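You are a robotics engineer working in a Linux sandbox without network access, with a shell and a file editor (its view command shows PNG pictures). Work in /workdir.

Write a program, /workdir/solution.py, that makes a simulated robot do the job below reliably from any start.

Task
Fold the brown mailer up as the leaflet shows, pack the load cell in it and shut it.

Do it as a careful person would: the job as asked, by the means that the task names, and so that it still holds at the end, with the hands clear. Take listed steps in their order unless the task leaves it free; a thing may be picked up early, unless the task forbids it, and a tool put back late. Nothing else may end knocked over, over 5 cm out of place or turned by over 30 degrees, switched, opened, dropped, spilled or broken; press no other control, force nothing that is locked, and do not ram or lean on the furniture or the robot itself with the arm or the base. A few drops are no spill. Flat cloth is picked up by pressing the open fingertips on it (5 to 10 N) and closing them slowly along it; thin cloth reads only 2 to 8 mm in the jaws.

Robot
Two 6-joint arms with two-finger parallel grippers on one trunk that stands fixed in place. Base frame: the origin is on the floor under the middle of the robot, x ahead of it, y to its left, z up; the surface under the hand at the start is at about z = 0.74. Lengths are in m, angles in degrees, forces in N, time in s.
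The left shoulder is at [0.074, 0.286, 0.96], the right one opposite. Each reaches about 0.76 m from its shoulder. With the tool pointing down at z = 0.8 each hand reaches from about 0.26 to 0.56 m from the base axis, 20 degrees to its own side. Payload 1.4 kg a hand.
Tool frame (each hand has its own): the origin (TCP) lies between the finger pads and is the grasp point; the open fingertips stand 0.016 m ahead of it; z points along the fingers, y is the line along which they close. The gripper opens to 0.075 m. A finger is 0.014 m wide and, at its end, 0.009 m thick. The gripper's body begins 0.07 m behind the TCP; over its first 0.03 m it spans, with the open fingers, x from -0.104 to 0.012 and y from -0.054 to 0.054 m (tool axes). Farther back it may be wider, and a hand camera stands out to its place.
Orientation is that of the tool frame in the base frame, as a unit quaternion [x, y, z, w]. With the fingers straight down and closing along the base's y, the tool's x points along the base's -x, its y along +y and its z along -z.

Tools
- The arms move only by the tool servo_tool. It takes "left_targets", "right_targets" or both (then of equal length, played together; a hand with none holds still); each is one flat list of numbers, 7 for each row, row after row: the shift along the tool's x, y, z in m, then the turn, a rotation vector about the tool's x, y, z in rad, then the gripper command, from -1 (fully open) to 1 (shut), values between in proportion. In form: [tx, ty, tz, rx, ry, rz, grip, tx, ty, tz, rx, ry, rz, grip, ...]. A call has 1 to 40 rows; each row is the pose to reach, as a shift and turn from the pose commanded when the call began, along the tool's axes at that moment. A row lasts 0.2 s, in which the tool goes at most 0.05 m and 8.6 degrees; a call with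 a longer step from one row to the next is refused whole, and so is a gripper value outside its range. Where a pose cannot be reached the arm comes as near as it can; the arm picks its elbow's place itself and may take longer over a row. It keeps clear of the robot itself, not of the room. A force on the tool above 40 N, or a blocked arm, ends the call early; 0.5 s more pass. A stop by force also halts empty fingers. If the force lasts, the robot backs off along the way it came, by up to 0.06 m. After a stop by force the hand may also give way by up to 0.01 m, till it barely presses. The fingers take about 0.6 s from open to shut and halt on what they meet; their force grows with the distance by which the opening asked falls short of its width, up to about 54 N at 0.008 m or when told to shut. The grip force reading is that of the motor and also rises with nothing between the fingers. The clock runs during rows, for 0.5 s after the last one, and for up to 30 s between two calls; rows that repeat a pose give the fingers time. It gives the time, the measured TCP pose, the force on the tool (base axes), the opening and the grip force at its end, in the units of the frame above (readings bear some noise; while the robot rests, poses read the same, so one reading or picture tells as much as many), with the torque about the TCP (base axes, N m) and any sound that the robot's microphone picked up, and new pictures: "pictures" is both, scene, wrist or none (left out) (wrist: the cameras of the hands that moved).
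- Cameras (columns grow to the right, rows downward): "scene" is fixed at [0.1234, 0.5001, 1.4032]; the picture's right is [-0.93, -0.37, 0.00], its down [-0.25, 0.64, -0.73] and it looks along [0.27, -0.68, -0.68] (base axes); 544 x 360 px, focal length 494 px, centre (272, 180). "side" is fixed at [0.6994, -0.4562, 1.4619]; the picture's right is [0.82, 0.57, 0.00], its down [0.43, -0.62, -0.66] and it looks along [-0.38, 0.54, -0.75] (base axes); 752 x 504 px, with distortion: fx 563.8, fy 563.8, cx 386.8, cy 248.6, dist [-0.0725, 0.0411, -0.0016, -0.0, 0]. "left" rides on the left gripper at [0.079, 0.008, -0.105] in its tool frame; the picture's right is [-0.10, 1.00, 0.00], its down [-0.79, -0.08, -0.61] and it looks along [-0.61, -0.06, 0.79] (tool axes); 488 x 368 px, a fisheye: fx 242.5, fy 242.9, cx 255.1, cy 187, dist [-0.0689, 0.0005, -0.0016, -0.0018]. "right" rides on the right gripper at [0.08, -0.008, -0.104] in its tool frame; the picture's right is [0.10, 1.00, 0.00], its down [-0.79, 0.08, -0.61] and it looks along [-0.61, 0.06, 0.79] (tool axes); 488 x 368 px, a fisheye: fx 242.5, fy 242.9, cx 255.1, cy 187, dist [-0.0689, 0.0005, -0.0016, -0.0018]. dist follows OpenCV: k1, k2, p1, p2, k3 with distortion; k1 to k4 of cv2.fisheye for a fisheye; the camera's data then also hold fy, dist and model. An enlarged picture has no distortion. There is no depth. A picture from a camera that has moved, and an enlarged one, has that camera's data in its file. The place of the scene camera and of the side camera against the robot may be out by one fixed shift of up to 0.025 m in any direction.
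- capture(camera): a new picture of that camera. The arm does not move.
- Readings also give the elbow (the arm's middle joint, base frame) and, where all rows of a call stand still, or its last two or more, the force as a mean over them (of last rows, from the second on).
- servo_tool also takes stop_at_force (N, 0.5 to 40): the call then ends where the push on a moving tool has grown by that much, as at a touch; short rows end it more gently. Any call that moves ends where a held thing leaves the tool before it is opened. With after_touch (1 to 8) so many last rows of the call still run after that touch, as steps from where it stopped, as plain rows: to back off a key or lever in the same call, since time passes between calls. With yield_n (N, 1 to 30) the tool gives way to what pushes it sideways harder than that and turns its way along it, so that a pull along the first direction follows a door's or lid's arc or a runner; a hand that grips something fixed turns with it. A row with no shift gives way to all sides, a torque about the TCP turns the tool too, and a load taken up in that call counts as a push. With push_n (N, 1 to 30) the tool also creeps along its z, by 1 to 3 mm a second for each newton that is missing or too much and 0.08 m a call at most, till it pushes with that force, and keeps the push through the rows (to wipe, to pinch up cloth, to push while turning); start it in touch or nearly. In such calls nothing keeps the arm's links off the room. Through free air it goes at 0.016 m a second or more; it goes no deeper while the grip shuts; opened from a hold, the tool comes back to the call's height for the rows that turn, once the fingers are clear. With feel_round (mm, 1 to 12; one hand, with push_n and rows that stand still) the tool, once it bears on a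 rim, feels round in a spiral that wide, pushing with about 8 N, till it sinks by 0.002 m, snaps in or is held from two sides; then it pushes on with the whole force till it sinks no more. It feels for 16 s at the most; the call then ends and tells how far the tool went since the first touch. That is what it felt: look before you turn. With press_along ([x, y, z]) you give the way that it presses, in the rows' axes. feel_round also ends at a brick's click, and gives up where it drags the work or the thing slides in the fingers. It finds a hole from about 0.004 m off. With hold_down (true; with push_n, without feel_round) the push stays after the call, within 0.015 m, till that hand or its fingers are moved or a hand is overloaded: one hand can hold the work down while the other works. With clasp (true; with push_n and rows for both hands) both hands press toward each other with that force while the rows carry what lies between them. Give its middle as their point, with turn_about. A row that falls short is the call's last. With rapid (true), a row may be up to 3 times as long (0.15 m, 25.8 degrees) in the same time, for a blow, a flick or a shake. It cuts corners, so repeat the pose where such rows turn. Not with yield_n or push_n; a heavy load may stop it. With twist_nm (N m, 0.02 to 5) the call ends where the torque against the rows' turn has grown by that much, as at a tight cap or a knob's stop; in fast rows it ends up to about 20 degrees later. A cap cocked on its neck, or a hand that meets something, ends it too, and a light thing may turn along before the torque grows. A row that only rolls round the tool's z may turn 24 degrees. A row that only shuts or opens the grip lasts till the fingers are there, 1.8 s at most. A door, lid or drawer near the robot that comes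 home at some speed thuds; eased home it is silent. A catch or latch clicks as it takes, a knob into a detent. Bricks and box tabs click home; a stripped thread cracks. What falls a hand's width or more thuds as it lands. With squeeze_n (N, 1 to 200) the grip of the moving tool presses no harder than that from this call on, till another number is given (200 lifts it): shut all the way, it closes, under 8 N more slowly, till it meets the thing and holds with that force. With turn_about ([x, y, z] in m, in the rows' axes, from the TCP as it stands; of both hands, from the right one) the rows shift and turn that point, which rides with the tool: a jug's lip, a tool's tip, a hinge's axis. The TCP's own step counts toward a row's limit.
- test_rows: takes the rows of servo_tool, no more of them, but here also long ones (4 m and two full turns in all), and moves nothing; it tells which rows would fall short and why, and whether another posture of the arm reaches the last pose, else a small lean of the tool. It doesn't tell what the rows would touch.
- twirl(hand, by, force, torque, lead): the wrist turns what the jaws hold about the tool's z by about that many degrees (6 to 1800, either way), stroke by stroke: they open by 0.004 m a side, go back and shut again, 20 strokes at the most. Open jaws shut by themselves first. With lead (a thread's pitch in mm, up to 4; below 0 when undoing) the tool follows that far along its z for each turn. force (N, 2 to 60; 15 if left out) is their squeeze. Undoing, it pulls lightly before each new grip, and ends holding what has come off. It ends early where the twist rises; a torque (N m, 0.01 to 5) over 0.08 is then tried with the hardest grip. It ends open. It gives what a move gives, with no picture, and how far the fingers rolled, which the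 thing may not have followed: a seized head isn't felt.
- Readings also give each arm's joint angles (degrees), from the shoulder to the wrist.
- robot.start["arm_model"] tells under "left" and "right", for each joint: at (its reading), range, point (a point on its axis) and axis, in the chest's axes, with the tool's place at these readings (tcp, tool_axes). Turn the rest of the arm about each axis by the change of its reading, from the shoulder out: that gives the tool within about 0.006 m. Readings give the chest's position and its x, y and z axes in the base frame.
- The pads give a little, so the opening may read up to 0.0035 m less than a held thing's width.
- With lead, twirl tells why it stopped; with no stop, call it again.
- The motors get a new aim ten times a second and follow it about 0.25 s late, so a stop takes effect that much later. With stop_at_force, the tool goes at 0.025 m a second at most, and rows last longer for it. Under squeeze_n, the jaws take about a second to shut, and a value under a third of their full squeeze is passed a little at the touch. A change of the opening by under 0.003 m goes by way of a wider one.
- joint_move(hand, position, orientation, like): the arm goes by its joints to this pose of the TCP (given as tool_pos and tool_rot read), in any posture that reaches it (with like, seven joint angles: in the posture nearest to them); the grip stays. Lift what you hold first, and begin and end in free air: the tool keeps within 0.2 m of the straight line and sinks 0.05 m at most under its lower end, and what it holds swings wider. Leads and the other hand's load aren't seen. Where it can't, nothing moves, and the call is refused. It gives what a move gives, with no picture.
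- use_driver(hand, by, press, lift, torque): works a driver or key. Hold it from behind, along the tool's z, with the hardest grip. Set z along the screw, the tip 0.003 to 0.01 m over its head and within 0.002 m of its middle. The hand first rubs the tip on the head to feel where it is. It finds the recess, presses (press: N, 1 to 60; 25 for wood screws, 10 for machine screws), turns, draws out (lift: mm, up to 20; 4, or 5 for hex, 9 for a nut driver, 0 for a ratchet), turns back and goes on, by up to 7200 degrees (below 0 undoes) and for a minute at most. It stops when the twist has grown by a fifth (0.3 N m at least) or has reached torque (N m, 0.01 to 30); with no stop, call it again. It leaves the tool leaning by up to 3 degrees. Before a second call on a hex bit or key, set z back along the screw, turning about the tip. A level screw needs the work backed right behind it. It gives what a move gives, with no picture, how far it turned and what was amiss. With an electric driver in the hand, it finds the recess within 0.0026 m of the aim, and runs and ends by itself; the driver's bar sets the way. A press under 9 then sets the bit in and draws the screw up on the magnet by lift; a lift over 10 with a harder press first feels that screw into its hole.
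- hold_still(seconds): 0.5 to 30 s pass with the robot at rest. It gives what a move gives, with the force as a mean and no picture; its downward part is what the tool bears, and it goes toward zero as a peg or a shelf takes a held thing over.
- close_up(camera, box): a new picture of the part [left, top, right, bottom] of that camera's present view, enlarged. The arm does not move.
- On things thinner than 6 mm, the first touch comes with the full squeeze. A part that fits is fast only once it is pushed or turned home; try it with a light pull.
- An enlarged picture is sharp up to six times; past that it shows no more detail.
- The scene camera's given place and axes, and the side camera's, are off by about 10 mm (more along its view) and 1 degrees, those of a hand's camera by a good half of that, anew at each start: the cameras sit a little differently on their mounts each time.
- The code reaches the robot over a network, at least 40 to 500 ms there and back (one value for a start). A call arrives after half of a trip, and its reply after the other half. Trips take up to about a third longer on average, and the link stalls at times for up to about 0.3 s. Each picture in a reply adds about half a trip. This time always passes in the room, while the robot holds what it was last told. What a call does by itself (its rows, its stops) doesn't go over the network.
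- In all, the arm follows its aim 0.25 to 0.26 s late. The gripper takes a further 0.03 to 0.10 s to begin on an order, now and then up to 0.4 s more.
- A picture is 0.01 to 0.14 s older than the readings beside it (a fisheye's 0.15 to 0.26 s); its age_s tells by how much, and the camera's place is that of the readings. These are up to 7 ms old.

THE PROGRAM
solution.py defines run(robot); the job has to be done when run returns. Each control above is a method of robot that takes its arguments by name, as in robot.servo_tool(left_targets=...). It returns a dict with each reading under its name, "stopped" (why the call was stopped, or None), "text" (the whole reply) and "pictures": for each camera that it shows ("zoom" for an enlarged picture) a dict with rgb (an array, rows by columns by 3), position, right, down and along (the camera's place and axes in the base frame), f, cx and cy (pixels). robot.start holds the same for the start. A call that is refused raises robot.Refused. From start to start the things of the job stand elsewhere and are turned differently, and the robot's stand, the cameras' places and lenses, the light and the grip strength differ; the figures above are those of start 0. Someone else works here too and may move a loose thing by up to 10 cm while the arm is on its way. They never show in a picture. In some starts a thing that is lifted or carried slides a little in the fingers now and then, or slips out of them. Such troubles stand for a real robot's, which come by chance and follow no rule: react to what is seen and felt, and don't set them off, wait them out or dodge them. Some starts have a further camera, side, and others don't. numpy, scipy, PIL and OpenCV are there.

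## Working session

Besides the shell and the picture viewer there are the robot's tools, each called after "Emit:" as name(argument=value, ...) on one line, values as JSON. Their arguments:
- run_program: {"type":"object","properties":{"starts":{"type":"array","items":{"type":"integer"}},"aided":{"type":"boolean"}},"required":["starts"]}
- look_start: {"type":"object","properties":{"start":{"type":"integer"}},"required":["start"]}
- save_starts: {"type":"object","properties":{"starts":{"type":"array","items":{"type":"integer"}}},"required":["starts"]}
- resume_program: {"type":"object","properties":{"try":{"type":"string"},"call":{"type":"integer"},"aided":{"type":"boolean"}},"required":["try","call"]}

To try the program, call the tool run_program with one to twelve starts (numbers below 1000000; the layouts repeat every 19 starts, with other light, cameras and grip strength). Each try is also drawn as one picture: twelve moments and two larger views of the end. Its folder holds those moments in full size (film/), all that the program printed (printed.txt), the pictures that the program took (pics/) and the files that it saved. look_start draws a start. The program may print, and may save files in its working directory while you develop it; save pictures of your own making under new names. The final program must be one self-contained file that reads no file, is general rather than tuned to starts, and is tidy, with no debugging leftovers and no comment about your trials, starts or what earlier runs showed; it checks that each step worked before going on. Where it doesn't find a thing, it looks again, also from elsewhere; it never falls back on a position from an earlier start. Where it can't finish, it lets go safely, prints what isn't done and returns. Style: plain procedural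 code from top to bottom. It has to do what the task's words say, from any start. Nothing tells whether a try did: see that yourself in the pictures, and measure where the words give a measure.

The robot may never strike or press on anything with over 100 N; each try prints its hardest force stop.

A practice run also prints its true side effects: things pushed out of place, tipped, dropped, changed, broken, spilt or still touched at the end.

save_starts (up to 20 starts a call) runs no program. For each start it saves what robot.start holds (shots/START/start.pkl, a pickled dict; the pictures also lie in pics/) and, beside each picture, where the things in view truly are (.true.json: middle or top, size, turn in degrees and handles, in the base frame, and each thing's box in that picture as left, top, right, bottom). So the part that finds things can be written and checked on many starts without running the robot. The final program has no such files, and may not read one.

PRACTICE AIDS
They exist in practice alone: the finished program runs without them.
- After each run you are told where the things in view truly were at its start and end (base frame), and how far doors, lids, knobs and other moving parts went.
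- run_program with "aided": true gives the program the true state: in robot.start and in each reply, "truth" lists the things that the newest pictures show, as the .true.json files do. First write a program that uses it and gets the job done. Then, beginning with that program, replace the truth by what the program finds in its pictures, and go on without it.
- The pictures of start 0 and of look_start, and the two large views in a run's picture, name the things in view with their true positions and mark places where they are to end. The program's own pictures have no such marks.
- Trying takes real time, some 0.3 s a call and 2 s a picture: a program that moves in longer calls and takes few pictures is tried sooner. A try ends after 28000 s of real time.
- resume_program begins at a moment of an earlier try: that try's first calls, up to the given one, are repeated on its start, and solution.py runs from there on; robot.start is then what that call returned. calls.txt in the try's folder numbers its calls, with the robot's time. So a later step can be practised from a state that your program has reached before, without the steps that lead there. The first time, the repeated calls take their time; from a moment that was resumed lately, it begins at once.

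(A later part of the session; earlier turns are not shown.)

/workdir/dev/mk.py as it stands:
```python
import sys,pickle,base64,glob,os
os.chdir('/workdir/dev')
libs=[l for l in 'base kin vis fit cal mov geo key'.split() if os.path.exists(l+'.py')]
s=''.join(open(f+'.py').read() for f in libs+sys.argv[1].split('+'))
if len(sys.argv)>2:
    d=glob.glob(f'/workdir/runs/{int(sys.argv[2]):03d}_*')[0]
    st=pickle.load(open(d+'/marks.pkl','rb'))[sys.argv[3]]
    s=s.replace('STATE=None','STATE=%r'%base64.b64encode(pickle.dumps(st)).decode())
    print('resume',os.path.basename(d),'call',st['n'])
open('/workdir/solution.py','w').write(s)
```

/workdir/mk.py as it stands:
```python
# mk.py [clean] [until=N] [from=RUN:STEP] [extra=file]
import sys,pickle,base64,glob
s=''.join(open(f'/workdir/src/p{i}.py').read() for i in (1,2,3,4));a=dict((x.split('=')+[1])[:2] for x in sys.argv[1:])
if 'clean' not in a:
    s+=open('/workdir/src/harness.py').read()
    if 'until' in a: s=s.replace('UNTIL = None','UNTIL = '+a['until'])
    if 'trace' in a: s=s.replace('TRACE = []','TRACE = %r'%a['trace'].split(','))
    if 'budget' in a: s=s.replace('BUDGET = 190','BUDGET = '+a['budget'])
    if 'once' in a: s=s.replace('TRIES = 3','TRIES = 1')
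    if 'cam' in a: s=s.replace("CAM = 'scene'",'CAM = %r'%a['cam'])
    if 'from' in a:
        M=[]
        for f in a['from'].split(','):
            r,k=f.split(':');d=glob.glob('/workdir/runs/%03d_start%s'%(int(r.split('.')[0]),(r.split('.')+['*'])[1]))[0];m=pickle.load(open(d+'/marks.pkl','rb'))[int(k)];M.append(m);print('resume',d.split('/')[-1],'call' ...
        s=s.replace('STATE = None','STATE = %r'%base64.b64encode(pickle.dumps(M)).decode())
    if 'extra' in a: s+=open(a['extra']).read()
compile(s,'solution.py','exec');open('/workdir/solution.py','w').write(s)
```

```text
truly, parts that move: brown mailer right outer wall turns from 90 (shut) to 0 (open) degrees: -0 at the start, -0 to 1.1 on the way, 0.7 at the end; brown mailer right front ear turns from 90 (shut) to 0 (open) degrees: -0 at the start, -0 to -0 on the way, 0 at the end; brown mailer right wall top turns from 90 (shut) to 0 (open) degrees: -0 at the start, -0 to -0 on the way, -0 at the end; brown mailer front wall turns from 90 (shut) to 0 (open) degrees: 0 at the start, 0 to 103.3 on the way, 52.4 at the end; brown mailer right inner wall turns from 90 (shut) to 0 (open) degrees: -0 at the start, -0 to -0 on the way, -0 at the end; brown mailer right back ear turns from 90 (shut) to 0 (open) degrees: 0 at the start, 0 to 0.4 on the way, 0.4 at the end; brown mailer back wall turns from 90 (shut) to 0 (open) degrees: -0 at the start, -0 to 0.2 on the way, 0 at the end; brown mailer left outer wall turns from 90 (shut) to 0 (open) degrees: -0 at the start, -0 to 0.4 on the way, 0.1 at the end

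start 14: the program ran to its end; ended at 540 s after 185 calls; force stops 0; side effects: none; picture: runs/084_start14/film.png
truly, at the start (base frame, m): brown mailer middle [0.245, 0.207, 0.741], turned -67.0 degrees; load cell middle [0.437, -0.001, 0.758], turned -148.0 degrees; brown mailer inside top [0.249, 0.209, 0.743], turned -67.0 degrees; red cable nut middle [0.385, -0.277, 0.897], turned -90.0 degrees; cable bushing middle [0.385, -0.277, 0.881], turned -90.0 degrees; blue head plate middle [0.385, -0.277, 0.869], turned -90.0 degrees; rubber middle [0.385, -0.277, 0.855], turned -90.0 degrees; neck disc middle [0.385, -0.277, 0.842], turned -90.0 degrees; rubber middle [0.385, -0.277, 0.83], turned -90.0 degrees; neck disc middle [0.385, -0.277, 0.817], turned -90.0 degrees; rubber middle [0.385, -0.277, 0.805], turned -90.0 degrees; neck disc middle [0.385, -0.277, 0.792], turned -90.0 degrees; rubber middle [0.385, -0.277, 0.78], turned -90.0 degrees; brown mailer left lid wing middle [0.338, 0.334, 0.741], turned to 0.0 degrees (shut 90.0, open 0.0); scrap tray middle [0.425, -0.422, 0.752], turned -90.0 degrees; brown mailer left back ear middle [0.271, 0.315, 0.741], turned to 0.0 degrees (shut 90.0, open 0.0)
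truly, at the end (base frame, m): brown mailer middle [0.32, 0.2, 0.742], turned -77.0 degrees; load cell middle [0.48, -0.041, 0.758], turned 169.0 degrees; brown mailer inside top [0.324, 0.201, 0.743], turned -77.0 degrees; brown mailer front wall middle [0.261, 0.186, 0.759], turned to 46.0 degrees (shut 90.0, open 0.0); brown mailer left front ear middle [0.242, 0.273, 0.758], turned to -0.0 degrees (shut 90.0, open 0.0); brown mailer back wall middle [0.387, 0.215, 0.742], turned to -0.0 degrees (shut 90.0, open 0.0); brown mailer left outer wall middle [0.298, 0.296, 0.742], turned to 0.0 degrees (shut 90.0, open 0.0); red cable nut middle [0.385, -0.277, 0.897], turned -90.0 degrees; brown mailer right front ear middle [0.282, 0.1, 0.758], turned to 0.4 degrees (shut 90.0, open 0.0); brown mailer left back ear middle [0.365, 0.301, 0.742], turned to 0.0 degrees (shut 90.0, open 0.0); brown mailer left wall top middle [0.292, 0.323, 0.742], turned to 0.0 degrees (shut 90.0, open 0.0); brown mailer right outer wall middle [0.342, 0.105, 0.742], turned to 0.0 degrees (shut 90.0, open 0.0); cable bushing middle [0.385, -0.277, 0.881], turned -90.0 degrees; brown mailer right back ear middle [0.405, 0.129, 0.742], turned to 1.0 degrees (shut 90.0, open 0.0); blue head plate middle [0.385, -0.277, 0.869], turned -90.0 degrees; brown mailer left inner wall middle [0.286, 0.349, 0.742], turned to 0.0 degrees (shut 90.0, open 0.0)
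truly, parts that move: brown mailer left lid wing turns from 90 (shut) to 0 (open) degrees: 0 at the start, 0 to 0 on the way, 0 at the end; brown mailer left back ear turns from 90 (shut) to 0 (open) degrees: 0 at the start, 0 to 0 on the way, 0 at the end; brown mailer left wall top turns from 90 (shut) to 0 (open) degrees: -0 at the start, -0 to -0 on the way, 0 at the end; brown mailer back wall turns from 90 (shut) to 0 (open) degrees: -0 at the start, -0.1 to 0.1 on the way, -0 at the end; brown mailer left outer wall turns from 90 (shut) to 0 (open) degrees: -0 at the start, -0 to 0.1 on the way, 0 at the end; brown mailer lid turns from 90 (shut) to 0 (open) degrees: -0 at the start, -0 to 0.2 on the way, 0.1 at the end; brown mailer left inner wall turns from 90 (shut) to 0 (open) degrees: -0 at the start, -0 to -0 on the way, 0 at the end; brown mailer right back ear turns from 90 (shut) to 0 (open) degrees: 0 at the start, 0 to 1 on the way, 1 at the end

start 15: the program ran to its end; ended at 276 s after 112 calls; force stops 0; side effects: none; picture: runs/084_start15/film.png
truly, at the start (base frame, m): brown mailer middle [0.331, 0.099, 0.741], turned -65.0 degrees; load cell middle [0.564, 0.011, 0.758], turned -112.0 degrees; brown mailer inside top [0.335, 0.101, 0.743], turned -65.0 degrees; red cable nut middle [0.435, -0.327, 0.897], turned -90.0 degrees; cable bushing middle [0.435, -0.327, 0.881], turned -90.0 degrees; blue head plate middle [0.435, -0.327, 0.869], turned -90.0 degrees; rubber middle [0.435, -0.327, 0.855], turned -90.0 degrees; neck disc middle [0.435, -0.327, 0.842], turned -90.0 degrees; rubber middle [0.435, -0.327, 0.83], turned -90.0 degrees; neck disc middle [0.435, -0.327, 0.817], turned -90.0 degrees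; brown mailer left back ear middle [0.355, 0.208, 0.741], turned to 0.0 degrees (shut 90.0, open 0.0); rubber middle [0.435, -0.327, 0.805], turned -90.0 degrees; brown mailer left outer wall middle [0.29, 0.188, 0.741], turned to -0.0 degrees (shut 90.0, open 0.0); brown mailer left wall top middle [0.278, 0.214, 0.741], turned to -0.0 degrees (shut 90.0, open 0.0); brown mailer left inner wall middle [0.267, 0.238, 0.741], turned to -0.0 degrees (shut 90.0, open 0.0); neck disc middle [0.435, -0.327, 0.792], turned -90.0 degrees
truly, at the end (base frame, m): brown mailer middle [0.423, 0.103, 0.741], turned -62.0 degrees; load cell middle [0.593, -0.091, 0.758], turned -123.0 degrees; brown mailer inside top [0.427, 0.105, 0.743], turned -62.0 degrees; brown mailer left front ear middle [0.33, 0.154, 0.758], turned to 0.0 degrees (shut 90.0, open 0.0); brown mailer front wall middle [0.37, 0.075, 0.759], turned to 47.7 degrees (shut 90.0, open 0.0); brown mailer left outer wall middle [0.378, 0.19, 0.742], turned to 0.6 degrees (shut 90.0, open 0.0); brown mailer left wall top middle [0.365, 0.214, 0.742], turned to -0.1 degrees (shut 90.0, open 0.0); brown mailer left back ear middle [0.441, 0.212, 0.742], turned to 0.7 degrees (shut 90.0, open 0.0); brown mailer left inner wall middle [0.352, 0.238, 0.742], turned to -0.1 degrees (shut 90.0, open 0.0); brown mailer back wall middle [0.484, 0.135, 0.742], turned to 0.0 degrees (shut 90.0, open 0.0); brown mailer right front ear middle [0.412, -0.003, 0.758], turned to 0.0 degrees (shut 90.0, open 0.0); red cable nut middle [0.435, -0.327, 0.897], turned -90.0 degrees; cable bushing middle [0.435, -0.327, 0.881], turned -90.0 degrees; brown mailer right outer wall middle [0.469, 0.016, 0.742], turned to 0.4 degrees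 (shut 90.0, open 0.0); brown mailer left lid wing middle [0.507, 0.236, 0.742], turned to 0.2 degrees (shut 90.0, open 0.0); blue head plate middle [0.435, -0.327, 0.869], turned -90.0 degrees
truly, parts that move: brown mailer left back ear turns from 90 (shut) to 0 (open) degrees: 0 at the start, 0 to 0.7 on the way, 0.7 at the end; brown mailer left outer wall turns from 90 (shut) to 0 (open) degrees: -0 at the start, -0 to 1.1 on the way, 0.6 at the end; brown mailer left wall top turns from 90 (shut) to 0 (open) degrees: -0 at the start, -0.1 to -0 on the way, -0.1 at the end; brown mailer left inner wall turns from 90 (shut) to 0 (open) degrees: -0 at the start, -0.1 to -0 on the way, -0.1 at the end; brown mailer back wall turns from 90 (shut) to 0 (open) degrees: -0 at the start, -0 to 0.2 on the way, 0 at the end; brown mailer lid turns from 90 (shut) to 0 (open) degrees: -0 at the start, -0 to -0 on the way, -0 at the end; brown mailer left lid wing turns from 90 (shut) to 0 (open) degrees: 0 at the start, 0 to 0.2 on the way, 0.2 at the end; brown mailer right back ear turns from 90 (shut) to 0 (open) degrees: 0 at the start, 0 to 0.3 on the way, 0.3 at the end

start 17: the program ran to its end; ended at 170 s after 77 calls; force stops 0; side effects: none; picture: runs/084_start17/film.png
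truly, at the start (base frame, m): brown mailer middle [0.491, 0.187, 0.741], turned 132.0 degrees; load cell middle [0.59, -0.086, 0.758], turned -166.0 degrees; brown mailer inside top [0.488, 0.184, 0.743], turned 132.0 degrees; red cable nut middle [0.485, -0.277, 0.897], turned -90.0 degrees; cable bushing middle [0.485, -0.277, 0.881], turned -90.0 degrees; blue head plate middle [0.485, -0.277, 0.869], turned -90.0 degrees; rubber middle [0.485, -0.277, 0.855], turned -90.0 degrees; neck disc middle [0.485, -0.277, 0.842], turned -90.0 degrees; rubber middle [0.485, -0.277, 0.83], turned -90.0 degrees; neck disc middle [0.485, -0.277, 0.817], turned -90.0 degrees; brown mailer right back ear middle [0.383, 0.209, 0.741], turned to 0.0 degrees (shut 90.0, open 0.0); brown mailer right inner wall middle [0.39, 0.301, 0.741], turned to -0.0 degrees (shut 90.0, open 0.0); rubber middle [0.485, -0.277, 0.805], turned -90.0 degrees; brown mailer right lid wing middle [0.337, 0.156, 0.741], turned to 0.0 degrees (shut 90.0, open 0.0); brown mailer right wall top middle [0.408, 0.281, 0.741], turned to -0.0 degrees (shut 90.0, open 0.0); neck disc middle [0.485, -0.277, 0.792], turned -90.0 degrees
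truly, at the end (base frame, m): brown mailer middle [0.478, 0.176, 0.742], turned 133.0 degrees; load cell middle [0.59, -0.086, 0.758], turned -166.0 degrees; brown mailer inside top [0.475, 0.173, 0.743], turned 133.0 degrees; brown mailer right front ear middle [0.458, 0.278, 0.762], turned to 0.0 degrees (shut 90.0, open 0.0); brown mailer right outer wall middle [0.411, 0.247, 0.742], turned to 0.9 degrees (shut 90.0, open 0.0); brown mailer front wall middle [0.518, 0.213, 0.763], turned to 61.1 degrees (shut 90.0, open 0.0); brown mailer right back ear middle [0.368, 0.195, 0.742], turned to 0.4 degrees (shut 90.0, open 0.0); brown mailer right wall top middle [0.392, 0.268, 0.742], turned to -0.0 degrees (shut 90.0, open 0.0); brown mailer back wall middle [0.427, 0.129, 0.742], turned to 0.1 degrees (shut 90.0, open 0.0); brown mailer right inner wall middle [0.373, 0.287, 0.743], turned to -0.0 degrees (shut 90.0, open 0.0); brown mailer right lid wing middle [0.324, 0.141, 0.742], turned to 0.0 degrees (shut 90.0, open 0.0); brown mailer lid middle [0.378, 0.083, 0.742], turned to -0.1 degrees (shut 90.0, open 0.0); brown mailer left front ear middle [0.578, 0.148, 0.762], turned to 0.0 degrees (shut 90.0, open 0.0); brown mailer left back ear middle [0.489, 0.065, 0.742], turned to 0.7 degrees (shut 90.0, open 0.0); brown mailer left outer wall middle [0.544, 0.104, 0.742], turned to 0.8 degrees (shut 90.0, open 0.0); brown mailer left lid wing middle [0.432, 0.025, 0.742], turned to 0.2 degrees (shut 90.0, open 0.0)
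truly, parts that move: brown mailer right back ear turns from 90 (shut) to 0 (open) degrees: 0 at the start, 0 to 0.4 on the way, 0.4 at the end; brown mailer right inner wall turns from 90 (shut) to 0 (open) degrees: -0 at the start, -0 to -0 on the way, -0 at the end; brown mailer right lid wing turns from 90 (shut) to 0 (open) degrees: 0 at the start, 0 to 0 on the way, 0 at the end; brown mailer right wall top turns from 90 (shut) to 0 (open) degrees: -0 at the start, -0 to -0 on the way, -0 at the end; brown mailer right outer wall turns from 90 (shut) to 0 (open) degrees: -0 at the start, -0 to 1.1 on the way, 0.9 at the end; brown mailer back wall turns from 90 (shut) to 0 (open) degrees: -0 at the start, -0 to 0.2 on the way, 0.1 at the end; brown mailer front wall turns from 90 (shut) to 0 (open) degrees: 0 at the start, 0 to 119.3 on the way, 61.1 at the end; brown mailer lid turns from 90 (shut) to 0 (open) degrees: -0 at the start, -0.1 to 0.1 on the way, -0.1 at the end

start 18: the program ran to its end; ended at 236 s after 100 calls; force stops 0; side effects: none; picture: runs/084_start18/film.png
truly, at the start (base frame, m): brown mailer middle [0.419, 0.126, 0.741], turned -120.0 degrees; load cell middle [0.665, -0.032, 0.758], turned 155.0 degrees; brown mailer inside top [0.423, 0.124, 0.743], turned -120.0 degrees; brown mailer right inner wall middle [0.342, -0.006, 0.741], turned to -0.0 degrees (shut 90.0, open 0.0); brown mailer right wall top middle [0.356, 0.017, 0.741], turned to -0.0 degrees (shut 90.0, open 0.0); brown mailer right outer wall middle [0.37, 0.041, 0.741], turned to -0.0 degrees (shut 90.0, open 0.0); brown mailer front wall middle [0.361, 0.16, 0.741], turned to 0.0 degrees (shut 90.0, open 0.0); brown mailer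 right back ear middle [0.433, 0.015, 0.741], turned to 0.0 degrees (shut 90.0, open 0.0); brown mailer right front ear middle [0.317, 0.083, 0.741], turned to -0.0 degrees (shut 90.0, open 0.0); brown mailer left front ear middle [0.406, 0.236, 0.741], turned to -0.0 degrees (shut 90.0, open 0.0); brown mailer right lid wing middle [0.496, -0.011, 0.741], turned to 0.0 degrees (shut 90.0, open 0.0); brown mailer left outer wall middle [0.469, 0.21, 0.741], turned to -0.0 degrees (shut 90.0, open 0.0); red cable nut middle [0.535, -0.327, 0.897], turned -90.0 degrees; brown mailer back wall middle [0.479, 0.091, 0.741], turned to -0.0 degrees (shut 90.0, open 0.0); blue head plate middle [0.535, -0.327, 0.869], turned -90.0 degrees; brown mailer left wall top middle [0.483, 0.234, 0.741], turned to -0.0 degrees (shut 90.0, open 0.0)
truly, at the end (base frame, m): brown mailer middle [0.418, 0.127, 0.742], turned -120.0 degrees; load cell middle [0.605, -0.091, 0.758], turned 126.0 degrees; brown mailer inside top [0.421, 0.125, 0.743], turned -120.0 degrees; brown mailer front wall middle [0.37, 0.155, 0.763], turned to 61.2 degrees (shut 90.0, open 0.0); brown mailer left front ear middle [0.415, 0.231, 0.762], turned to 0.0 degrees (shut 90.0, open 0.0); brown mailer right front ear middle [0.326, 0.079, 0.762], turned to 0.0 degrees (shut 90.0, open 0.0); brown mailer left outer wall middle [0.468, 0.212, 0.742], turned to 0.4 degrees (shut 90.0, open 0.0); brown mailer right outer wall middle [0.368, 0.043, 0.742], turned to 0.9 degrees (shut 90.0, open 0.0); brown mailer back wall middle [0.477, 0.092, 0.742], turned to 0.0 degrees (shut 90.0, open 0.0); brown mailer left wall top middle [0.482, 0.236, 0.742], turned to -0.1 degrees (shut 90.0, open 0.0); brown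 mailer left back ear middle [0.521, 0.17, 0.742], turned to 0.2 degrees (shut 90.0, open 0.0); brown mailer right wall top middle [0.354, 0.019, 0.742], turned to -0.0 degrees (shut 90.0, open 0.0); brown mailer left inner wall middle [0.495, 0.259, 0.742], turned to -0.0 degrees (shut 90.0, open 0.0); brown mailer right back ear middle [0.431, 0.017, 0.742], turned to 0.2 degrees (shut 90.0, open 0.0); brown mailer right inner wall middle [0.341, -0.005, 0.743], turned to -0.0 degrees (shut 90.0, open 0.0); brown mailer lid middle [0.535, 0.058, 0.742], turned to -0.0 degrees (shut 90.0, open 0.0)
truly, parts that move: brown mailer right inner wall turns from 90 (shut) to 0 (open) degrees: -0 at the start, -0 to -0 on the way, -0 at the end; brown mailer right wall top turns from 90 (shut) to 0 (open) degrees: -0 at the start, -0 to -0 on the way, -0 at the end; brown mailer right outer wall turns from 90 (shut) to 0 (open) degrees: -0 at the start, -0 to 1 on the way, 0.9 at the end; brown mailer front wall turns from 90 (shut) to 0 (open) degrees: 0 at the start, 0 to 119.3 on the way, 61.2 at the end; brown mailer right back ear turns from 90 (shut) to 0 (open) degrees: 0 at the start, 0 to 0.3 on the way, 0.2 at the end; brown mailer right front ear turns from 90 (shut) to 0 (open) degrees: -0 at the start, -0 to -0 on the way, 0 at the end; brown mailer left front ear turns from 90 (shut) to 0 (open) degrees: -0 at the start, -0 to -0 on the way, 0 at the end; brown mailer right lid wing turns from 90 (shut) to 0 (open) degrees: 0 at the start, 0 to 0 on the way, 0 at the end
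```

```bash
cd /workdir; for s in 2 4 6 8 9 13 14 15 17 18; do echo "## $s" $(awk '/^== 3/{f=1} /^== 4/{f=0} f' runs/084_start$s/out.txt | grep -E "look|>>|!" | grep -v "left the tool" | sed -E 's/.*look (.) (\[[^]]*\]) \[[^]]*\] (front=[0-9/-]*)?.*/\1\2\3/; s/ +/ /g' | cut -c1-70); done
```

```text
## 2 r[388 -84 -62] r[385 -87 -62]front=10/12 r[392 -83 -62]front=26/27 r[399 -79 -61]front=35/35 r[399 -78 -61]front=50/51
## 4 l[443 146 170] l[443 147 170]front=10/12 l[442 136 171]front=25/27 l[439 120 171]front=37/37 l[440 118 172]front=58/58
## 6 l[ 291 227 -118] l[ 338 294 -120] l[ 337 294 -119] l[ 337 294 -119]front=14/14 l[ 347 285 -121]front=33/33 l[ 347 283 -120]front=60/60
## 8 l[343 115 -61] l[342 117 -61]front=13/12 l[345 119 -60]front=24/26 l[349 123 -59]front=37/37 l[350 124 -59]front=60/60
## 9 r[262 27 -54] l[318 115 -51] l[317 113 -51] l[315 112 -51]front=10/11 l[334 113 -51]front=10/11 l[334 113 -51]front=11/11 l[336 116 -50]front=33/27 l[336 116 -50]front=57/57
## 13 l[402 149 159] l[401 148 159]front=9/10 l[398 142 159]front=30/31 l[397 136 160]front=52/52
## 14 l[239 208 -66] l[291 206 -66] l[294 207 -65] l[295 206 -65] l[295 206 -65] l[297 206 -67]front=2/0 l[296 205 -67]front=0/0 l[296 205 -67]front=0/0 l[298 204 -69]front=4/0 l[298 204 -70]front=7/4 l[300 202 -72]front=11/7 l[298 201 -72]front=8/7 l[298 202 -72]front=8/7 l[313 203 -76]front=26/28 l[315 202 -76]front=46/46
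## 15 l[324 106 -63] l[390 103 -62] l[390 103 -62] l[392 106 -62]front=10/9 l[392 105 -62]front=12/11 l[407 113 -61]front=29/30 l[417 114 -60]front=47/48
## 17 l[487 189 132] l[488 189 132]front=13/12 l[477 179 133]front=34/32 l[474 177 133]front=60/61
## 18 l[ 419 116 -122] l[ 417 117 -122]front=11/12 l[ 417 118 -122]front=26/27 l[ 418 117 -122]front=41/41 l[ 418 117 -122]front=61/61
```

```bash
cd /workdir; python3 mk.py from=81.16:12 once trace=shut_lid,square_front budget=300
```

```text
resume 081_start16 call 501
```

Emit:
resume_program(try="081_start16", call=501, aided=true)

```text
start 16: the program ran to its end; ended at 1025 s after 7 calls; force stops 0; side effects: none; picture: runs/085_start16/film.png
truly, at the start (base frame, m): brown mailer middle [0.356, 0.103, 0.741], turned -56.0 degrees; load cell middle [0.463, -0.094, 0.758], turned 109.0 degrees; brown mailer inside top [0.359, 0.105, 0.743], turned -56.0 degrees; red cable nut middle [0.435, -0.377, 0.897], turned -90.0 degrees; cable bushing middle [0.435, -0.377, 0.881], turned -90.0 degrees; blue head plate middle [0.435, -0.377, 0.869], turned -90.0 degrees; rubber middle [0.435, -0.377, 0.855], turned -90.0 degrees; brown mailer left back ear middle [0.363, 0.213, 0.741], turned to 0.0 degrees (shut 90.0, open 0.0); brown mailer left wall top middle [0.286, 0.207, 0.741], turned to -0.0 degrees (shut 90.0, open 0.0); brown mailer left outer wall middle [0.302, 0.184, 0.741], turned to -0.0 degrees (shut 90.0, open 0.0); brown mailer left inner wall middle [0.271, 0.23, 0.741], turned to -0.0 degrees (shut 90.0, open 0.0); neck disc middle [0.435, -0.377, 0.842], turned -90.0 degrees; rubber middle [0.435, -0.377, 0.83], turned -90.0 degrees; brown mailer left lid wing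 middle [0.425, 0.244, 0.741], turned to 0.0 degrees (shut 90.0, open 0.0); neck disc middle [0.435, -0.377, 0.817], turned -90.0 degrees; brown mailer left front ear middle [0.251, 0.139, 0.741], turned to -0.0 degrees (shut 90.0, open 0.0)
truly, at the end (base frame, m): brown mailer middle [0.385, 0.084, 0.741], turned -40.0 degrees; load cell middle [0.444, 0.129, 0.761], turned 110.0 degrees; brown mailer inside top [0.388, 0.087, 0.743], turned -40.0 degrees; brown mailer back wall middle [0.429, 0.137, 0.741], turned to -0.0 degrees (shut 90.0, open 0.0); red cable nut middle [0.435, -0.377, 0.897], turned -90.0 degrees; brown mailer left back ear middle [0.36, 0.192, 0.742], turned to 0.2 degrees (shut 90.0, open 0.0); brown mailer lid middle [0.472, 0.188, 0.742], turned to 0.0 degrees (shut 90.0, open 0.0); cable bushing middle [0.435, -0.377, 0.881], turned -90.0 degrees; brown mailer right back ear middle [0.496, 0.078, 0.742], turned to 0.2 degrees (shut 90.0, open 0.0); brown mailer left outer wall middle [0.31, 0.147, 0.742], turned to 0.0 degrees (shut 90.0, open 0.0); brown mailer front wall middle [0.342, 0.032, 0.746], turned to 11.6 degrees (shut 90.0, open 0.0); blue head plate middle [0.435, -0.377, 0.869], turned -90.0 degrees; brown mailer right outer wall middle [0.46, 0.021, 0.742], turned to 0.0 degrees (shut 90.0, open 0.0); brown mailer left lid wing middle [0.412, 0.239, 0.742], turned to 0.2 degrees (shut 90.0, open 0.0); brown mailer right lid wing middle [0.533, 0.137, 0.742], turned to 0.1 degrees (shut 90.0, open 0.0); brown mailer left wall top middle [0.289, 0.165, 0.742], turned to 0.1 degrees (shut 90.0, open 0.0)
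truly, parts that move: brown mailer left back ear turns from 90 (shut) to 0 (open) degrees: 0 at the start, 0 to 0.2 on the way, 0.2 at the end; brown mailer left wall top turns from 90 (shut) to 0 (open) degrees: -0 at the start, -0 to 0.2 on the way, 0.1 at the end; brown mailer left outer wall turns from 90 (shut) to 0 (open) degrees: -0 at the start, -0 to 0.4 on the way, 0 at the end; brown mailer left inner wall turns from 90 (shut) to 0 (open) degrees: -0 at the start, -0 to -0 on the way, -0 at the end; brown mailer left lid wing turns from 90 (shut) to 0 (open) degrees: 0 at the start, 0 to 0.2 on the way, 0.2 at the end; brown mailer left front ear turns from 90 (shut) to 0 (open) degrees: -0 at the start, -0 to -0 on the way, 0 at the end; brown mailer back wall turns from 90 (shut) to 0 (open) degrees: -0 at the start, -2.1 to 0.2 on the way, -0 at the end; brown mailer lid turns from 90 (shut) to 0 (open) degrees: -0 at the start, -0.7 to 0.1 on the way, 0 at the end
```

```bash
cd /workdir; python3 mk.py trace=shut_lid,square_front budget=200
```

```text
(no output)
```

Emit:
run_program(starts=[2,4,8,9,11,13,15,16,17,18], aided=true)

```text
start 2: the program ran to its end; ended at 925 s after 521 calls; force stops 0; side effects: cell box lid is still touched; picture: runs/086_start2/film.png
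truly, at the start (base frame, m): brown mailer middle [0.384, -0.075, 0.741], turned -61.0 degrees; load cell middle [0.345, -0.251, 0.758], turned -69.0 degrees; brown mailer inside top [0.388, -0.073, 0.743], turned -61.0 degrees; brown mailer right front ear middle [0.369, -0.185, 0.741], turned to -0.0 degrees (shut 90.0, open 0.0); brown mailer front wall middle [0.325, -0.108, 0.741], turned to 0.0 degrees (shut 90.0, open 0.0); brown mailer right outer wall middle [0.432, -0.16, 0.741], turned to -0.0 degrees (shut 90.0, open 0.0); brown mailer right wall top middle [0.446, -0.184, 0.741], turned to -0.0 degrees (shut 90.0, open 0.0); red cable nut middle [0.435, -0.477, 0.897], turned -90.0 degrees; brown mailer right inner wall middle [0.459, -0.208, 0.741], turned to -0.0 degrees (shut 90.0, open 0.0); cable bushing middle [0.435, -0.477, 0.881], turned -90.0 degrees; blue head plate middle [0.435, -0.477, 0.869], turned -90.0 degrees; cracked rubber middle [0.465, -0.337, 0.748], turned -90.0 degrees; rubber middle [0.435, -0.477, 0.855], turned -90.0 degrees; neck disc middle [0.435, -0.477, 0.842], turned -90.0 degrees; rubber middle [0.435, -0.477, 0.83], turned -90.0 degrees; neck disc middle [0.435, -0.477, 0.817], turned -90.0 degrees
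truly, at the end (base frame, m): brown mailer middle [0.527, -0.053, 0.741], turned -82.0 degrees; load cell middle [0.518, -0.044, 0.761], turned 16.0 degrees; brown mailer inside top [0.531, -0.053, 0.743], turned -82.0 degrees; brown mailer left front ear middle [0.489, 0.012, 0.766], turned to 89.3 degrees (shut 90.0, open 0.0); brown mailer left wall top middle [0.517, 0.016, 0.791], turned to 79.0 degrees (shut 90.0, open 0.0); brown mailer left lid wing middle [0.515, 0.006, 0.789], turned to 95.8 degrees (shut 90.0, open 0.0); brown mailer tuck flap middle [0.473, -0.061, 0.808], turned to 50.6 degrees (shut 90.0, open 0.0); brown mailer left inner wall middle [0.518, 0.012, 0.768], turned to 100.0 degrees (shut 90.0, open 0.0); brown mailer left outer wall middle [0.517, 0.019, 0.766], turned to 89.5 degrees (shut 90.0, open 0.0); brown mailer front wall middle [0.481, -0.06, 0.765], turned to 83.2 degrees (shut 90.0, open 0.0); brown mailer lid middle [0.53, -0.053, 0.805], turned to 69.0 degrees (shut 90.0, open 0.0); brown mailer left back ear middle [0.542, 0.02, 0.764], turned to 89.3 degrees (shut 90.0, open 0.0); brown mailer back wall middle [0.57, -0.047, 0.766], turned to 91.5 degrees (shut 90.0, open 0.0); brown mailer right lid wing middle [0.532, -0.111, 0.789], turned to 103.3 degrees (shut 90.0, open 0.0); brown mailer right front ear middle [0.509, -0.127, 0.766], turned to 89.3 degrees (shut 90.0, open 0.0); brown mailer right wall top middle [0.537, -0.123, 0.791], turned to 80.0 degrees (shut 90.0, open 0.0)
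truly, parts that move: brown mailer right front ear turns from 90 (shut) to 0 (open) degrees: -0 at the start, -0.2 to 137.3 on the way, 89.3 at the end; brown mailer front wall turns from 90 (shut) to 0 (open) degrees: 0 at the start, 0 to 108.6 on the way, 83.2 at the end; brown mailer right outer wall turns from 90 (shut) to 0 (open) degrees: -0 at the start, -0 to 90.6 on the way, 89.5 at the end; brown mailer right wall top turns from 90 (shut) to 0 (open) degrees: -0 at the start, -0 to 98.6 on the way, 80 at the end; brown mailer right inner wall turns from 90 (shut) to 0 (open) degrees: -0 at the start, -0 to 109.1 on the way, 99 at the end; brown mailer left back ear turns from 90 (shut) to 0 (open) degrees: 0 at the start, -1.4 to 148.4 on the way, 89.3 at the end; brown mailer left lid wing turns from 90 (shut) to 0 (open) degrees: 0 at the start, 0 to 172 on the way, 95.8 at the end; brown mailer back wall turns from 90 (shut) to 0 (open) degrees: -0 at the start, -0.1 to 135.4 on the way, 91.5 at the end

start 4: the program ran to its end; ended at 947 s after 534 calls; force stops 0; side effects: none; picture: runs/086_start4/film.png
truly, at the start (base frame, m): brown mailer middle [0.444, 0.128, 0.741], turned 168.0 degrees; load cell middle [0.586, 0.002, 0.758], turned -176.0 degrees; brown mailer inside top [0.443, 0.124, 0.743], turned 168.0 degrees; brown mailer right front ear middle [0.371, 0.212, 0.741], turned to -0.0 degrees (shut 90.0, open 0.0); brown mailer right inner wall middle [0.294, 0.16, 0.741], turned to -0.0 degrees (shut 90.0, open 0.0); brown mailer right wall top middle [0.321, 0.154, 0.741], turned to -0.0 degrees (shut 90.0, open 0.0); brown mailer right outer wall middle [0.348, 0.149, 0.741], turned to -0.0 degrees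 (shut 90.0, open 0.0); brown mailer right lid wing middle [0.337, 0.012, 0.741], turned to 0.0 degrees (shut 90.0, open 0.0); brown mailer front wall middle [0.458, 0.194, 0.741], turned to 0.0 degrees (shut 90.0, open 0.0); brown mailer tuck flap middle [0.402, -0.066, 0.741], turned to -0.0 degrees (shut 90.0, open 0.0); brown mailer right back ear middle [0.343, 0.081, 0.741], turned to 0.0 degrees (shut 90.0, open 0.0); brown mailer lid middle [0.415, -0.005, 0.741], turned to -0.0 degrees (shut 90.0, open 0.0); brown mailer back wall middle [0.429, 0.061, 0.741], turned to -0.0 degrees (shut 90.0, open 0.0); brown mailer left front ear middle [0.544, 0.174, 0.741], turned to -0.0 degrees (shut 90.0, open 0.0); brown mailer left lid wing middle [0.492, -0.022, 0.741], turned to 0.0 degrees (shut 90.0, open 0.0); brown mailer left outer wall middle [0.539, 0.107, 0.741], turned to -0.0 degrees (shut 90.0, open 0.0)
truly, at the end (base frame, m): brown mailer middle [0.534, 0.023, 0.741], turned -71.0 degrees; load cell middle [0.523, 0.034, 0.761], turned -155.0 degrees; brown mailer inside top [0.538, 0.024, 0.743], turned -71.0 degrees; brown mailer tuck flap middle [0.493, 0.009, 0.842], turned to 45.1 degrees (shut 90.0, open 0.0); brown mailer left lid wing middle [0.514, 0.079, 0.805], turned to 97.8 degrees (shut 90.0, open 0.0); brown mailer lid middle [0.544, 0.026, 0.818], turned to 48.7 degrees (shut 90.0, open 0.0); brown mailer left wall top middle [0.511, 0.089, 0.791], turned to 80.2 degrees (shut 90.0, open 0.0); brown mailer left inner wall middle [0.512, 0.086, 0.768], turned to 98.8 degrees (shut 90.0, open 0.0); brown mailer left front ear middle [0.485, 0.08, 0.766], turned to 89.3 degrees (shut 90.0, open 0.0); brown mailer left outer wall middle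 [0.51, 0.092, 0.766], turned to 89.5 degrees (shut 90.0, open 0.0); brown mailer right lid wing middle [0.552, -0.032, 0.805], turned to 103.3 degrees (shut 90.0, open 0.0); brown mailer left back ear middle [0.535, 0.097, 0.764], turned to 89.3 degrees (shut 90.0, open 0.0); brown mailer front wall middle [0.491, 0.008, 0.765], turned to 85.3 degrees (shut 90.0, open 0.0); brown mailer back wall middle [0.575, 0.037, 0.766], turned to 91.6 degrees (shut 90.0, open 0.0); brown mailer right wall top middle [0.557, -0.044, 0.791], turned to 79.7 degrees (shut 90.0, open 0.0); brown mailer right inner wall middle [0.556, -0.04, 0.768], turned to 99.4 degrees (shut 90.0, open 0.0)
truly, parts that move: brown mailer right front ear turns from 90 (shut) to 0 (open) degrees: -0 at the start, -0 to 137.9 on the way, 89.3 at the end; brown mailer right inner wall turns from 90 (shut) to 0 (open) degrees: -0 at the start, -0 to 111.3 on the way, 99.4 at the end; brown mailer right wall top turns from 90 (shut) to 0 (open) degrees: -0 at the start, -0 to 98.4 on the way, 79.7 at the end; brown mailer right outer wall turns from 90 (shut) to 0 (open) degrees: -0 at the start, -0 to 90.5 on the way, 89.5 at the end; brown mailer right lid wing turns from 90 (shut) to 0 (open) degrees: 0 at the start, 0 to 172 on the way, 103.3 at the end; brown mailer front wall turns from 90 (shut) to 0 (open) degrees: 0 at the start, 0 to 109.8 on the way, 85.3 at the end; brown mailer tuck flap turns from 90 (shut) to 0 (open) degrees: -0 at the start, -0 to 104.8 on the way, 45.1 at the end; brown mailer right back ear turns from 90 (shut) to 0 (open) degrees: 0 at the start, -1.1 to 151.5 on the way, 89.3 at the end

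start 8: the program ran to its end; ended at 936 s after 549 calls; force stops 1, the hardest at 40 N; side effects: none; picture: runs/086_start8/film.png
truly, at the start (base frame, m): brown mailer middle [0.351, 0.118, 0.741], turned -61.0 degrees; load cell middle [0.596, 0.008, 0.758], turned 162.0 degrees; brown mailer inside top [0.355, 0.12, 0.743], turned -61.0 degrees; red cable nut middle [0.485, -0.377, 0.897], turned -90.0 degrees; brown mailer left wall top middle [0.291, 0.229, 0.741], turned to -0.0 degrees (shut 90.0, open 0.0); brown mailer left inner wall middle [0.278, 0.252, 0.741], turned to -0.0 degrees (shut 90.0, open 0.0); brown mailer left outer wall middle [0.304, 0.204, 0.741], turned to -0.0 degrees (shut 90.0, open 0.0); cable bushing middle [0.485, -0.377, 0.881], turned -90.0 degrees; brown mailer left back ear middle [0.367, 0.228, 0.741], turned to 0.0 degrees (shut 90.0, open 0.0); blue head plate middle [0.485, -0.377, 0.869], turned -90.0 degrees; rubber middle [0.485, -0.377, 0.855], turned -90.0 degrees; brown mailer left front ear middle [0.25, 0.164, 0.741], turned to -0.0 degrees (shut 90.0, open 0.0); neck disc middle [0.485, -0.377, 0.842], turned -90.0 degrees; rubber middle [0.485, -0.377, 0.83], turned -90.0 degrees; brown mailer left lid wing middle [0.432, 0.253, 0.741], turned to 0.0 degrees (shut 90.0, open 0.0); neck disc middle [0.485, -0.377, 0.817], turned -90.0 degrees
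truly, at the end (base frame, m): brown mailer middle [0.531, 0.007, 0.741], turned -81.0 degrees; load cell middle [0.517, 0.018, 0.761], turned 144.0 degrees; brown mailer inside top [0.535, 0.008, 0.743], turned -81.0 degrees; brown mailer tuck flap middle [0.488, 0.0, 0.842], turned to 45.7 degrees (shut 90.0, open 0.0); brown mailer left lid wing middle [0.52, 0.066, 0.804], turned to 97.4 degrees (shut 90.0, open 0.0); brown mailer lid middle [0.541, 0.009, 0.817], turned to 49.0 degrees (shut 90.0, open 0.0); brown mailer left wall top middle [0.52, 0.076, 0.791], turned to 80.2 degrees (shut 90.0, open 0.0); brown mailer left inner wall middle [0.52, 0.073, 0.768], turned to 98.9 degrees (shut 90.0, open 0.0); brown mailer left front ear middle [0.493, 0.072, 0.766], turned to 89.3 degrees (shut 90.0, open 0.0); brown mailer left outer wall middle [0.519, 0.08, 0.766], turned to 89.5 degrees (shut 90.0, open 0.0); brown mailer right lid wing middle [0.539, -0.05, 0.805], turned to 103.3 degrees (shut 90.0, open 0.0); brown mailer left back ear middle [0.544, 0.08, 0.764], turned to 89.3 degrees (shut 90.0, open 0.0); brown mailer front wall middle [0.486, 0.0, 0.765], turned to 86.1 degrees (shut 90.0, open 0.0); brown mailer back wall middle [0.574, 0.014, 0.766], turned to 91.6 degrees (shut 90.0, open 0.0); brown mailer right wall top middle [0.542, -0.062, 0.791], turned to 80.4 degrees (shut 90.0, open 0.0); brown mailer right inner wall middle [0.541, -0.059, 0.768], turned to 98.6 degrees (shut 90.0, open 0.0)
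truly, parts that move: brown mailer left wall top turns from 90 (shut) to 0 (open) degrees: -0 at the start, -0 to 97.4 on the way, 80.2 at the end; brown mailer left inner wall turns from 90 (shut) to 0 (open) degrees: -0 at the start, -0 to 110.9 on the way, 98.9 at the end; brown mailer left outer wall turns from 90 (shut) to 0 (open) degrees: -0 at the start, -0 to 90.6 on the way, 89.5 at the end; brown mailer left back ear turns from 90 (shut) to 0 (open) degrees: 0 at the start, -1.9 to 159.3 on the way, 89.3 at the end; brown mailer left front ear turns from 90 (shut) to 0 (open) degrees: -0 at the start, -0 to 136.5 on the way, 89.3 at the end; brown mailer left lid wing turns from 90 (shut) to 0 (open) degrees: 0 at the start, -0.1 to 172 on the way, 97.4 at the end; brown mailer back wall turns from 90 (shut) to 0 (open) degrees: -0 at the start, -0 to 135.9 on the way, 91.6 at the end; brown mailer lid turns from 90 (shut) to 0 (open) degrees: -0 at the start, -2.4 to 85.6 on the way, 49 at the end

start 9: the program ran to its end; ended at 246 s after 105 calls; force stops 0; side effects: none; picture: runs/086_start9/film.png
truly, at the start (base frame, m): brown mailer middle [0.247, 0.026, 0.741], turned -53.0 degrees; load cell middle [0.415, -0.17, 0.758], turned 161.0 degrees; brown mailer inside top [0.25, 0.028, 0.743], turned -53.0 degrees; brown mailer back wall middle [0.302, 0.067, 0.741], turned to -0.0 degrees (shut 90.0, open 0.0); brown mailer lid middle [0.356, 0.107, 0.741], turned to -0.0 degrees (shut 90.0, open 0.0); brown mailer right inner wall middle [0.338, -0.097, 0.741], turned to -0.0 degrees (shut 90.0, open 0.0); brown mailer left lid wing middle [0.309, 0.171, 0.741], turned to 0.0 degrees (shut 90.0, open 0.0); brown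 mailer left back ear middle [0.248, 0.137, 0.741], turned to 0.0 degrees (shut 90.0, open 0.0); brown mailer right lid wing middle [0.403, 0.044, 0.741], turned to 0.0 degrees (shut 90.0, open 0.0); brown mailer right back ear middle [0.353, -0.005, 0.741], turned to 0.0 degrees (shut 90.0, open 0.0); brown mailer right wall top middle [0.322, -0.075, 0.741], turned to -0.0 degrees (shut 90.0, open 0.0); brown mailer tuck flap middle [0.406, 0.145, 0.741], turned to -0.0 degrees (shut 90.0, open 0.0); brown mailer right outer wall middle [0.306, -0.053, 0.741], turned to -0.0 degrees (shut 90.0, open 0.0); brown mailer left outer wall middle [0.188, 0.105, 0.741], turned to -0.0 degrees (shut 90.0, open 0.0); brown mailer right front ear middle [0.246, -0.085, 0.741], turned to -0.0 degrees (shut 90.0, open 0.0); brown mailer left wall top middle [0.172, 0.127, 0.741], turned to -0.0 degrees (shut 90.0, open 0.0)
truly, at the end (base frame, m): brown mailer middle [0.311, 0.12, 0.742], turned -48.0 degrees; load cell middle [0.491, -0.239, 0.758], turned 149.0 degrees; brown mailer inside top [0.314, 0.122, 0.743], turned -48.0 degrees; red cable nut middle [0.385, -0.477, 0.897], turned -90.0 degrees; cable bushing middle [0.385, -0.477, 0.881], turned -90.0 degrees; blue head plate middle [0.385, -0.477, 0.869], turned -90.0 degrees; rubber middle [0.385, -0.477, 0.855], turned -90.0 degrees; neck disc middle [0.385, -0.477, 0.842], turned -90.0 degrees; rubber middle [0.385, -0.477, 0.83], turned -90.0 degrees; neck disc middle [0.385, -0.477, 0.817], turned -90.0 degrees; rubber middle [0.385, -0.477, 0.805], turned -90.0 degrees; neck disc middle [0.385, -0.477, 0.792], turned -90.0 degrees; rubber middle [0.385, -0.477, 0.78], turned -90.0 degrees; brown mailer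 left lid wing middle [0.359, 0.269, 0.742], turned to 0.1 degrees (shut 90.0, open 0.0); brown mailer left back ear middle [0.301, 0.23, 0.742], turned to 0.4 degrees (shut 90.0, open 0.0); cracked rubber middle [0.415, -0.337, 0.748], turned -90.0 degrees
truly, parts that move: brown mailer back wall turns from 90 (shut) to 0 (open) degrees: -0 at the start, -0 to 0.1 on the way, 0 at the end; brown mailer lid turns from 90 (shut) to 0 (open) degrees: -0 at the start, -0 to -0 on the way, -0 at the end; brown mailer right inner wall turns from 90 (shut) to 0 (open) degrees: -0 at the start, -0 to -0 on the way, -0 at the end; brown mailer left lid wing turns from 90 (shut) to 0 (open) degrees: 0 at the start, 0 to 0.1 on the way, 0.1 at the end; brown mailer left back ear turns from 90 (shut) to 0 (open) degrees: 0 at the start, 0 to 0.4 on the way, 0.4 at the end; brown mailer right lid wing turns from 90 (shut) to 0 (open) degrees: 0 at the start, 0 to 0.1 on the way, 0.1 at the end; brown mailer right back ear turns from 90 (shut) to 0 (open) degrees: 0 at the start, 0 to 0.3 on the way, 0.3 at the end; brown mailer right wall top turns from 90 (shut) to 0 (open) degrees: -0 at the start, -0 to -0 on the way, -0 at the end

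start 11: the program ran to its end; ended at 888 s after 510 calls; force stops 0; side effects: none; picture: runs/086_start11/film.png
truly, at the start (base frame, m): brown mailer middle [0.316, 0.095, 0.741], turned 161.0 degrees; load cell middle [0.406, -0.132, 0.758], turned 93.0 degrees; brown mailer inside top [0.315, 0.091, 0.743], turned 161.0 degrees; brown mailer left lid wing middle [0.347, -0.059, 0.741], turned to 0.0 degrees (shut 90.0, open 0.0); brown mailer lid middle [0.272, -0.033, 0.741], turned to -0.0 degrees (shut 90.0, open 0.0); brown mailer tuck flap middle [0.251, -0.093, 0.741], turned to -0.0 degrees (shut 90.0, open 0.0); brown mailer left back ear middle [0.378, 0.003, 0.741], turned to 0.0 degrees (shut 90.0, open 0.0); brown mailer back wall middle [0.294, 0.03, 0.741], turned to -0.0 degrees (shut 90.0, open 0.0); brown mailer right front ear middle [0.254, 0.187, 0.741], turned to -0.0 degrees (shut 90.0, open 0.0); brown mailer front wall middle [0.338, 0.159, 0.741], turned to 0.0 degrees (shut 90.0, open 0.0); brown mailer right outer wall middle [0.223, 0.127, 0.741], turned to -0.0 degrees (shut 90.0, open 0.0); brown mailer right lid wing middle [0.197, -0.008, 0.741], turned to 0.0 degrees (shut 90.0, open 0.0); brown mailer right wall top middle [0.197, 0.136, 0.741], turned to -0.0 degrees (shut 90.0, open 0.0); brown mailer right inner wall middle [0.171, 0.144, 0.741], turned to -0.0 degrees (shut 90.0, open 0.0); brown mailer left outer wall middle [0.409, 0.063, 0.741], turned to -0.0 degrees (shut 90.0, open 0.0); brown mailer right back ear middle [0.21, 0.06, 0.741], turned to 0.0 degrees (shut 90.0, open 0.0)
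truly, at the end (base frame, m): brown mailer middle [0.501, -0.039, 0.741], turned -82.0 degrees; load cell middle [0.5, -0.021, 0.761], turned 79.0 degrees; brown mailer inside top [0.505, -0.038, 0.743], turned -82.0 degrees; brown mailer tuck flap middle [0.458, -0.045, 0.842], turned to 45.7 degrees (shut 90.0, open 0.0); brown mailer left lid wing middle [0.492, 0.02, 0.804], turned to 96.9 degrees (shut 90.0, open 0.0); brown mailer left wall top middle [0.491, 0.031, 0.791], turned to 79.9 degrees (shut 90.0, open 0.0); brown mailer lid middle [0.511, -0.038, 0.817], turned to 49.0 degrees (shut 90.0, open 0.0); brown mailer left front ear middle [0.465, 0.027, 0.765], turned to 89.3 degrees (shut 90.0, open 0.0); brown mailer left inner wall middle [0.492, 0.027, 0.768], turned to 99.2 degrees (shut 90.0, open 0.0); brown mailer left outer wall middle [0.491, 0.034, 0.766], turned to 89.5 degrees (shut 90.0, open 0.0); brown mailer left back ear middle [0.516, 0.034, 0.764], turned to 89.3 degrees (shut 90.0, open 0.0); brown mailer front wall middle [0.456, -0.045, 0.765], turned to 87.4 degrees (shut 90.0, open 0.0); brown mailer right lid wing middle [0.508, -0.097, 0.804], turned to 103.3 degrees (shut 90.0, open 0.0); red cable nut middle [0.385, -0.427, 0.897], turned -90.0 degrees; brown mailer back wall middle [0.544, -0.033, 0.766], turned to 91.6 degrees (shut 90.0, open 0.0); cable bushing middle [0.385, -0.427, 0.881], turned -90.0 degrees
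truly, parts that move: brown mailer left lid wing turns from 90 (shut) to 0 (open) degrees: 0 at the start, 0 to 172 on the way, 96.9 at the end; brown mailer lid turns from 90 (shut) to 0 (open) degrees: -0 at the start, -2.2 to 85.8 on the way, 49 at the end; brown mailer tuck flap turns from 90 (shut) to 0 (open) degrees: -0 at the start, -0 to 108.9 on the way, 45.7 at the end; brown mailer left back ear turns from 90 (shut) to 0 (open) degrees: 0 at the start, -1.4 to 153.3 on the way, 89.3 at the end; brown mailer back wall turns from 90 (shut) to 0 (open) degrees: -0 at the start, -0 to 135.4 on the way, 91.6 at the end; brown mailer right front ear turns from 90 (shut) to 0 (open) degrees: -0 at the start, -0 to 136.6 on the way, 89.3 at the end; brown mailer front wall turns from 90 (shut) to 0 (open) degrees: 0 at the start, 0 to 118.4 on the way, 87.4 at the end; brown mailer right outer wall turns from 90 (shut) to 0 (open) degrees: -0 at the start, -0 to 90.5 on the way, 89.5 at the end

start 13: the program ran to its end; ended at 1118 s after 523 calls; force stops 0; side effects: none; picture: runs/086_start13/film.png
truly, at the start (base frame, m): brown mailer middle [0.402, 0.144, 0.741], turned 158.0 degrees; load cell middle [0.577, -0.107, 0.758], turned 45.0 degrees; brown mailer inside top [0.401, 0.141, 0.743], turned 158.0 degrees; brown mailer right outer wall middle [0.311, 0.181, 0.741], turned to -0.0 degrees (shut 90.0, open 0.0); brown mailer right front ear middle [0.345, 0.24, 0.741], turned to -0.0 degrees (shut 90.0, open 0.0); brown mailer right wall top middle [0.285, 0.192, 0.741], turned to -0.0 degrees (shut 90.0, open 0.0); brown mailer front wall middle [0.428, 0.207, 0.741], turned to 0.0 degrees (shut 90.0, open 0.0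); brown mailer right inner wall middle [0.26, 0.202, 0.741], turned to -0.0 degrees (shut 90.0, open 0.0); brown mailer right back ear middle [0.295, 0.116, 0.741], turned to 0.0 degrees (shut 90.0, open 0.0); red cable nut middle [0.485, -0.327, 0.897], turned -90.0 degrees; cable bushing middle [0.485, -0.327, 0.881], turned -90.0 degrees; brown mailer back wall middle [0.376, 0.081, 0.741], turned to -0.0 degrees (shut 90.0, open 0.0); blue head plate middle [0.485, -0.327, 0.869], turned -90.0 degrees; rubber middle [0.485, -0.327, 0.855], turned -90.0 degrees; neck disc middle [0.485, -0.327, 0.842], turned -90.0 degrees; rubber middle [0.485, -0.327, 0.83], turned -90.0 degrees
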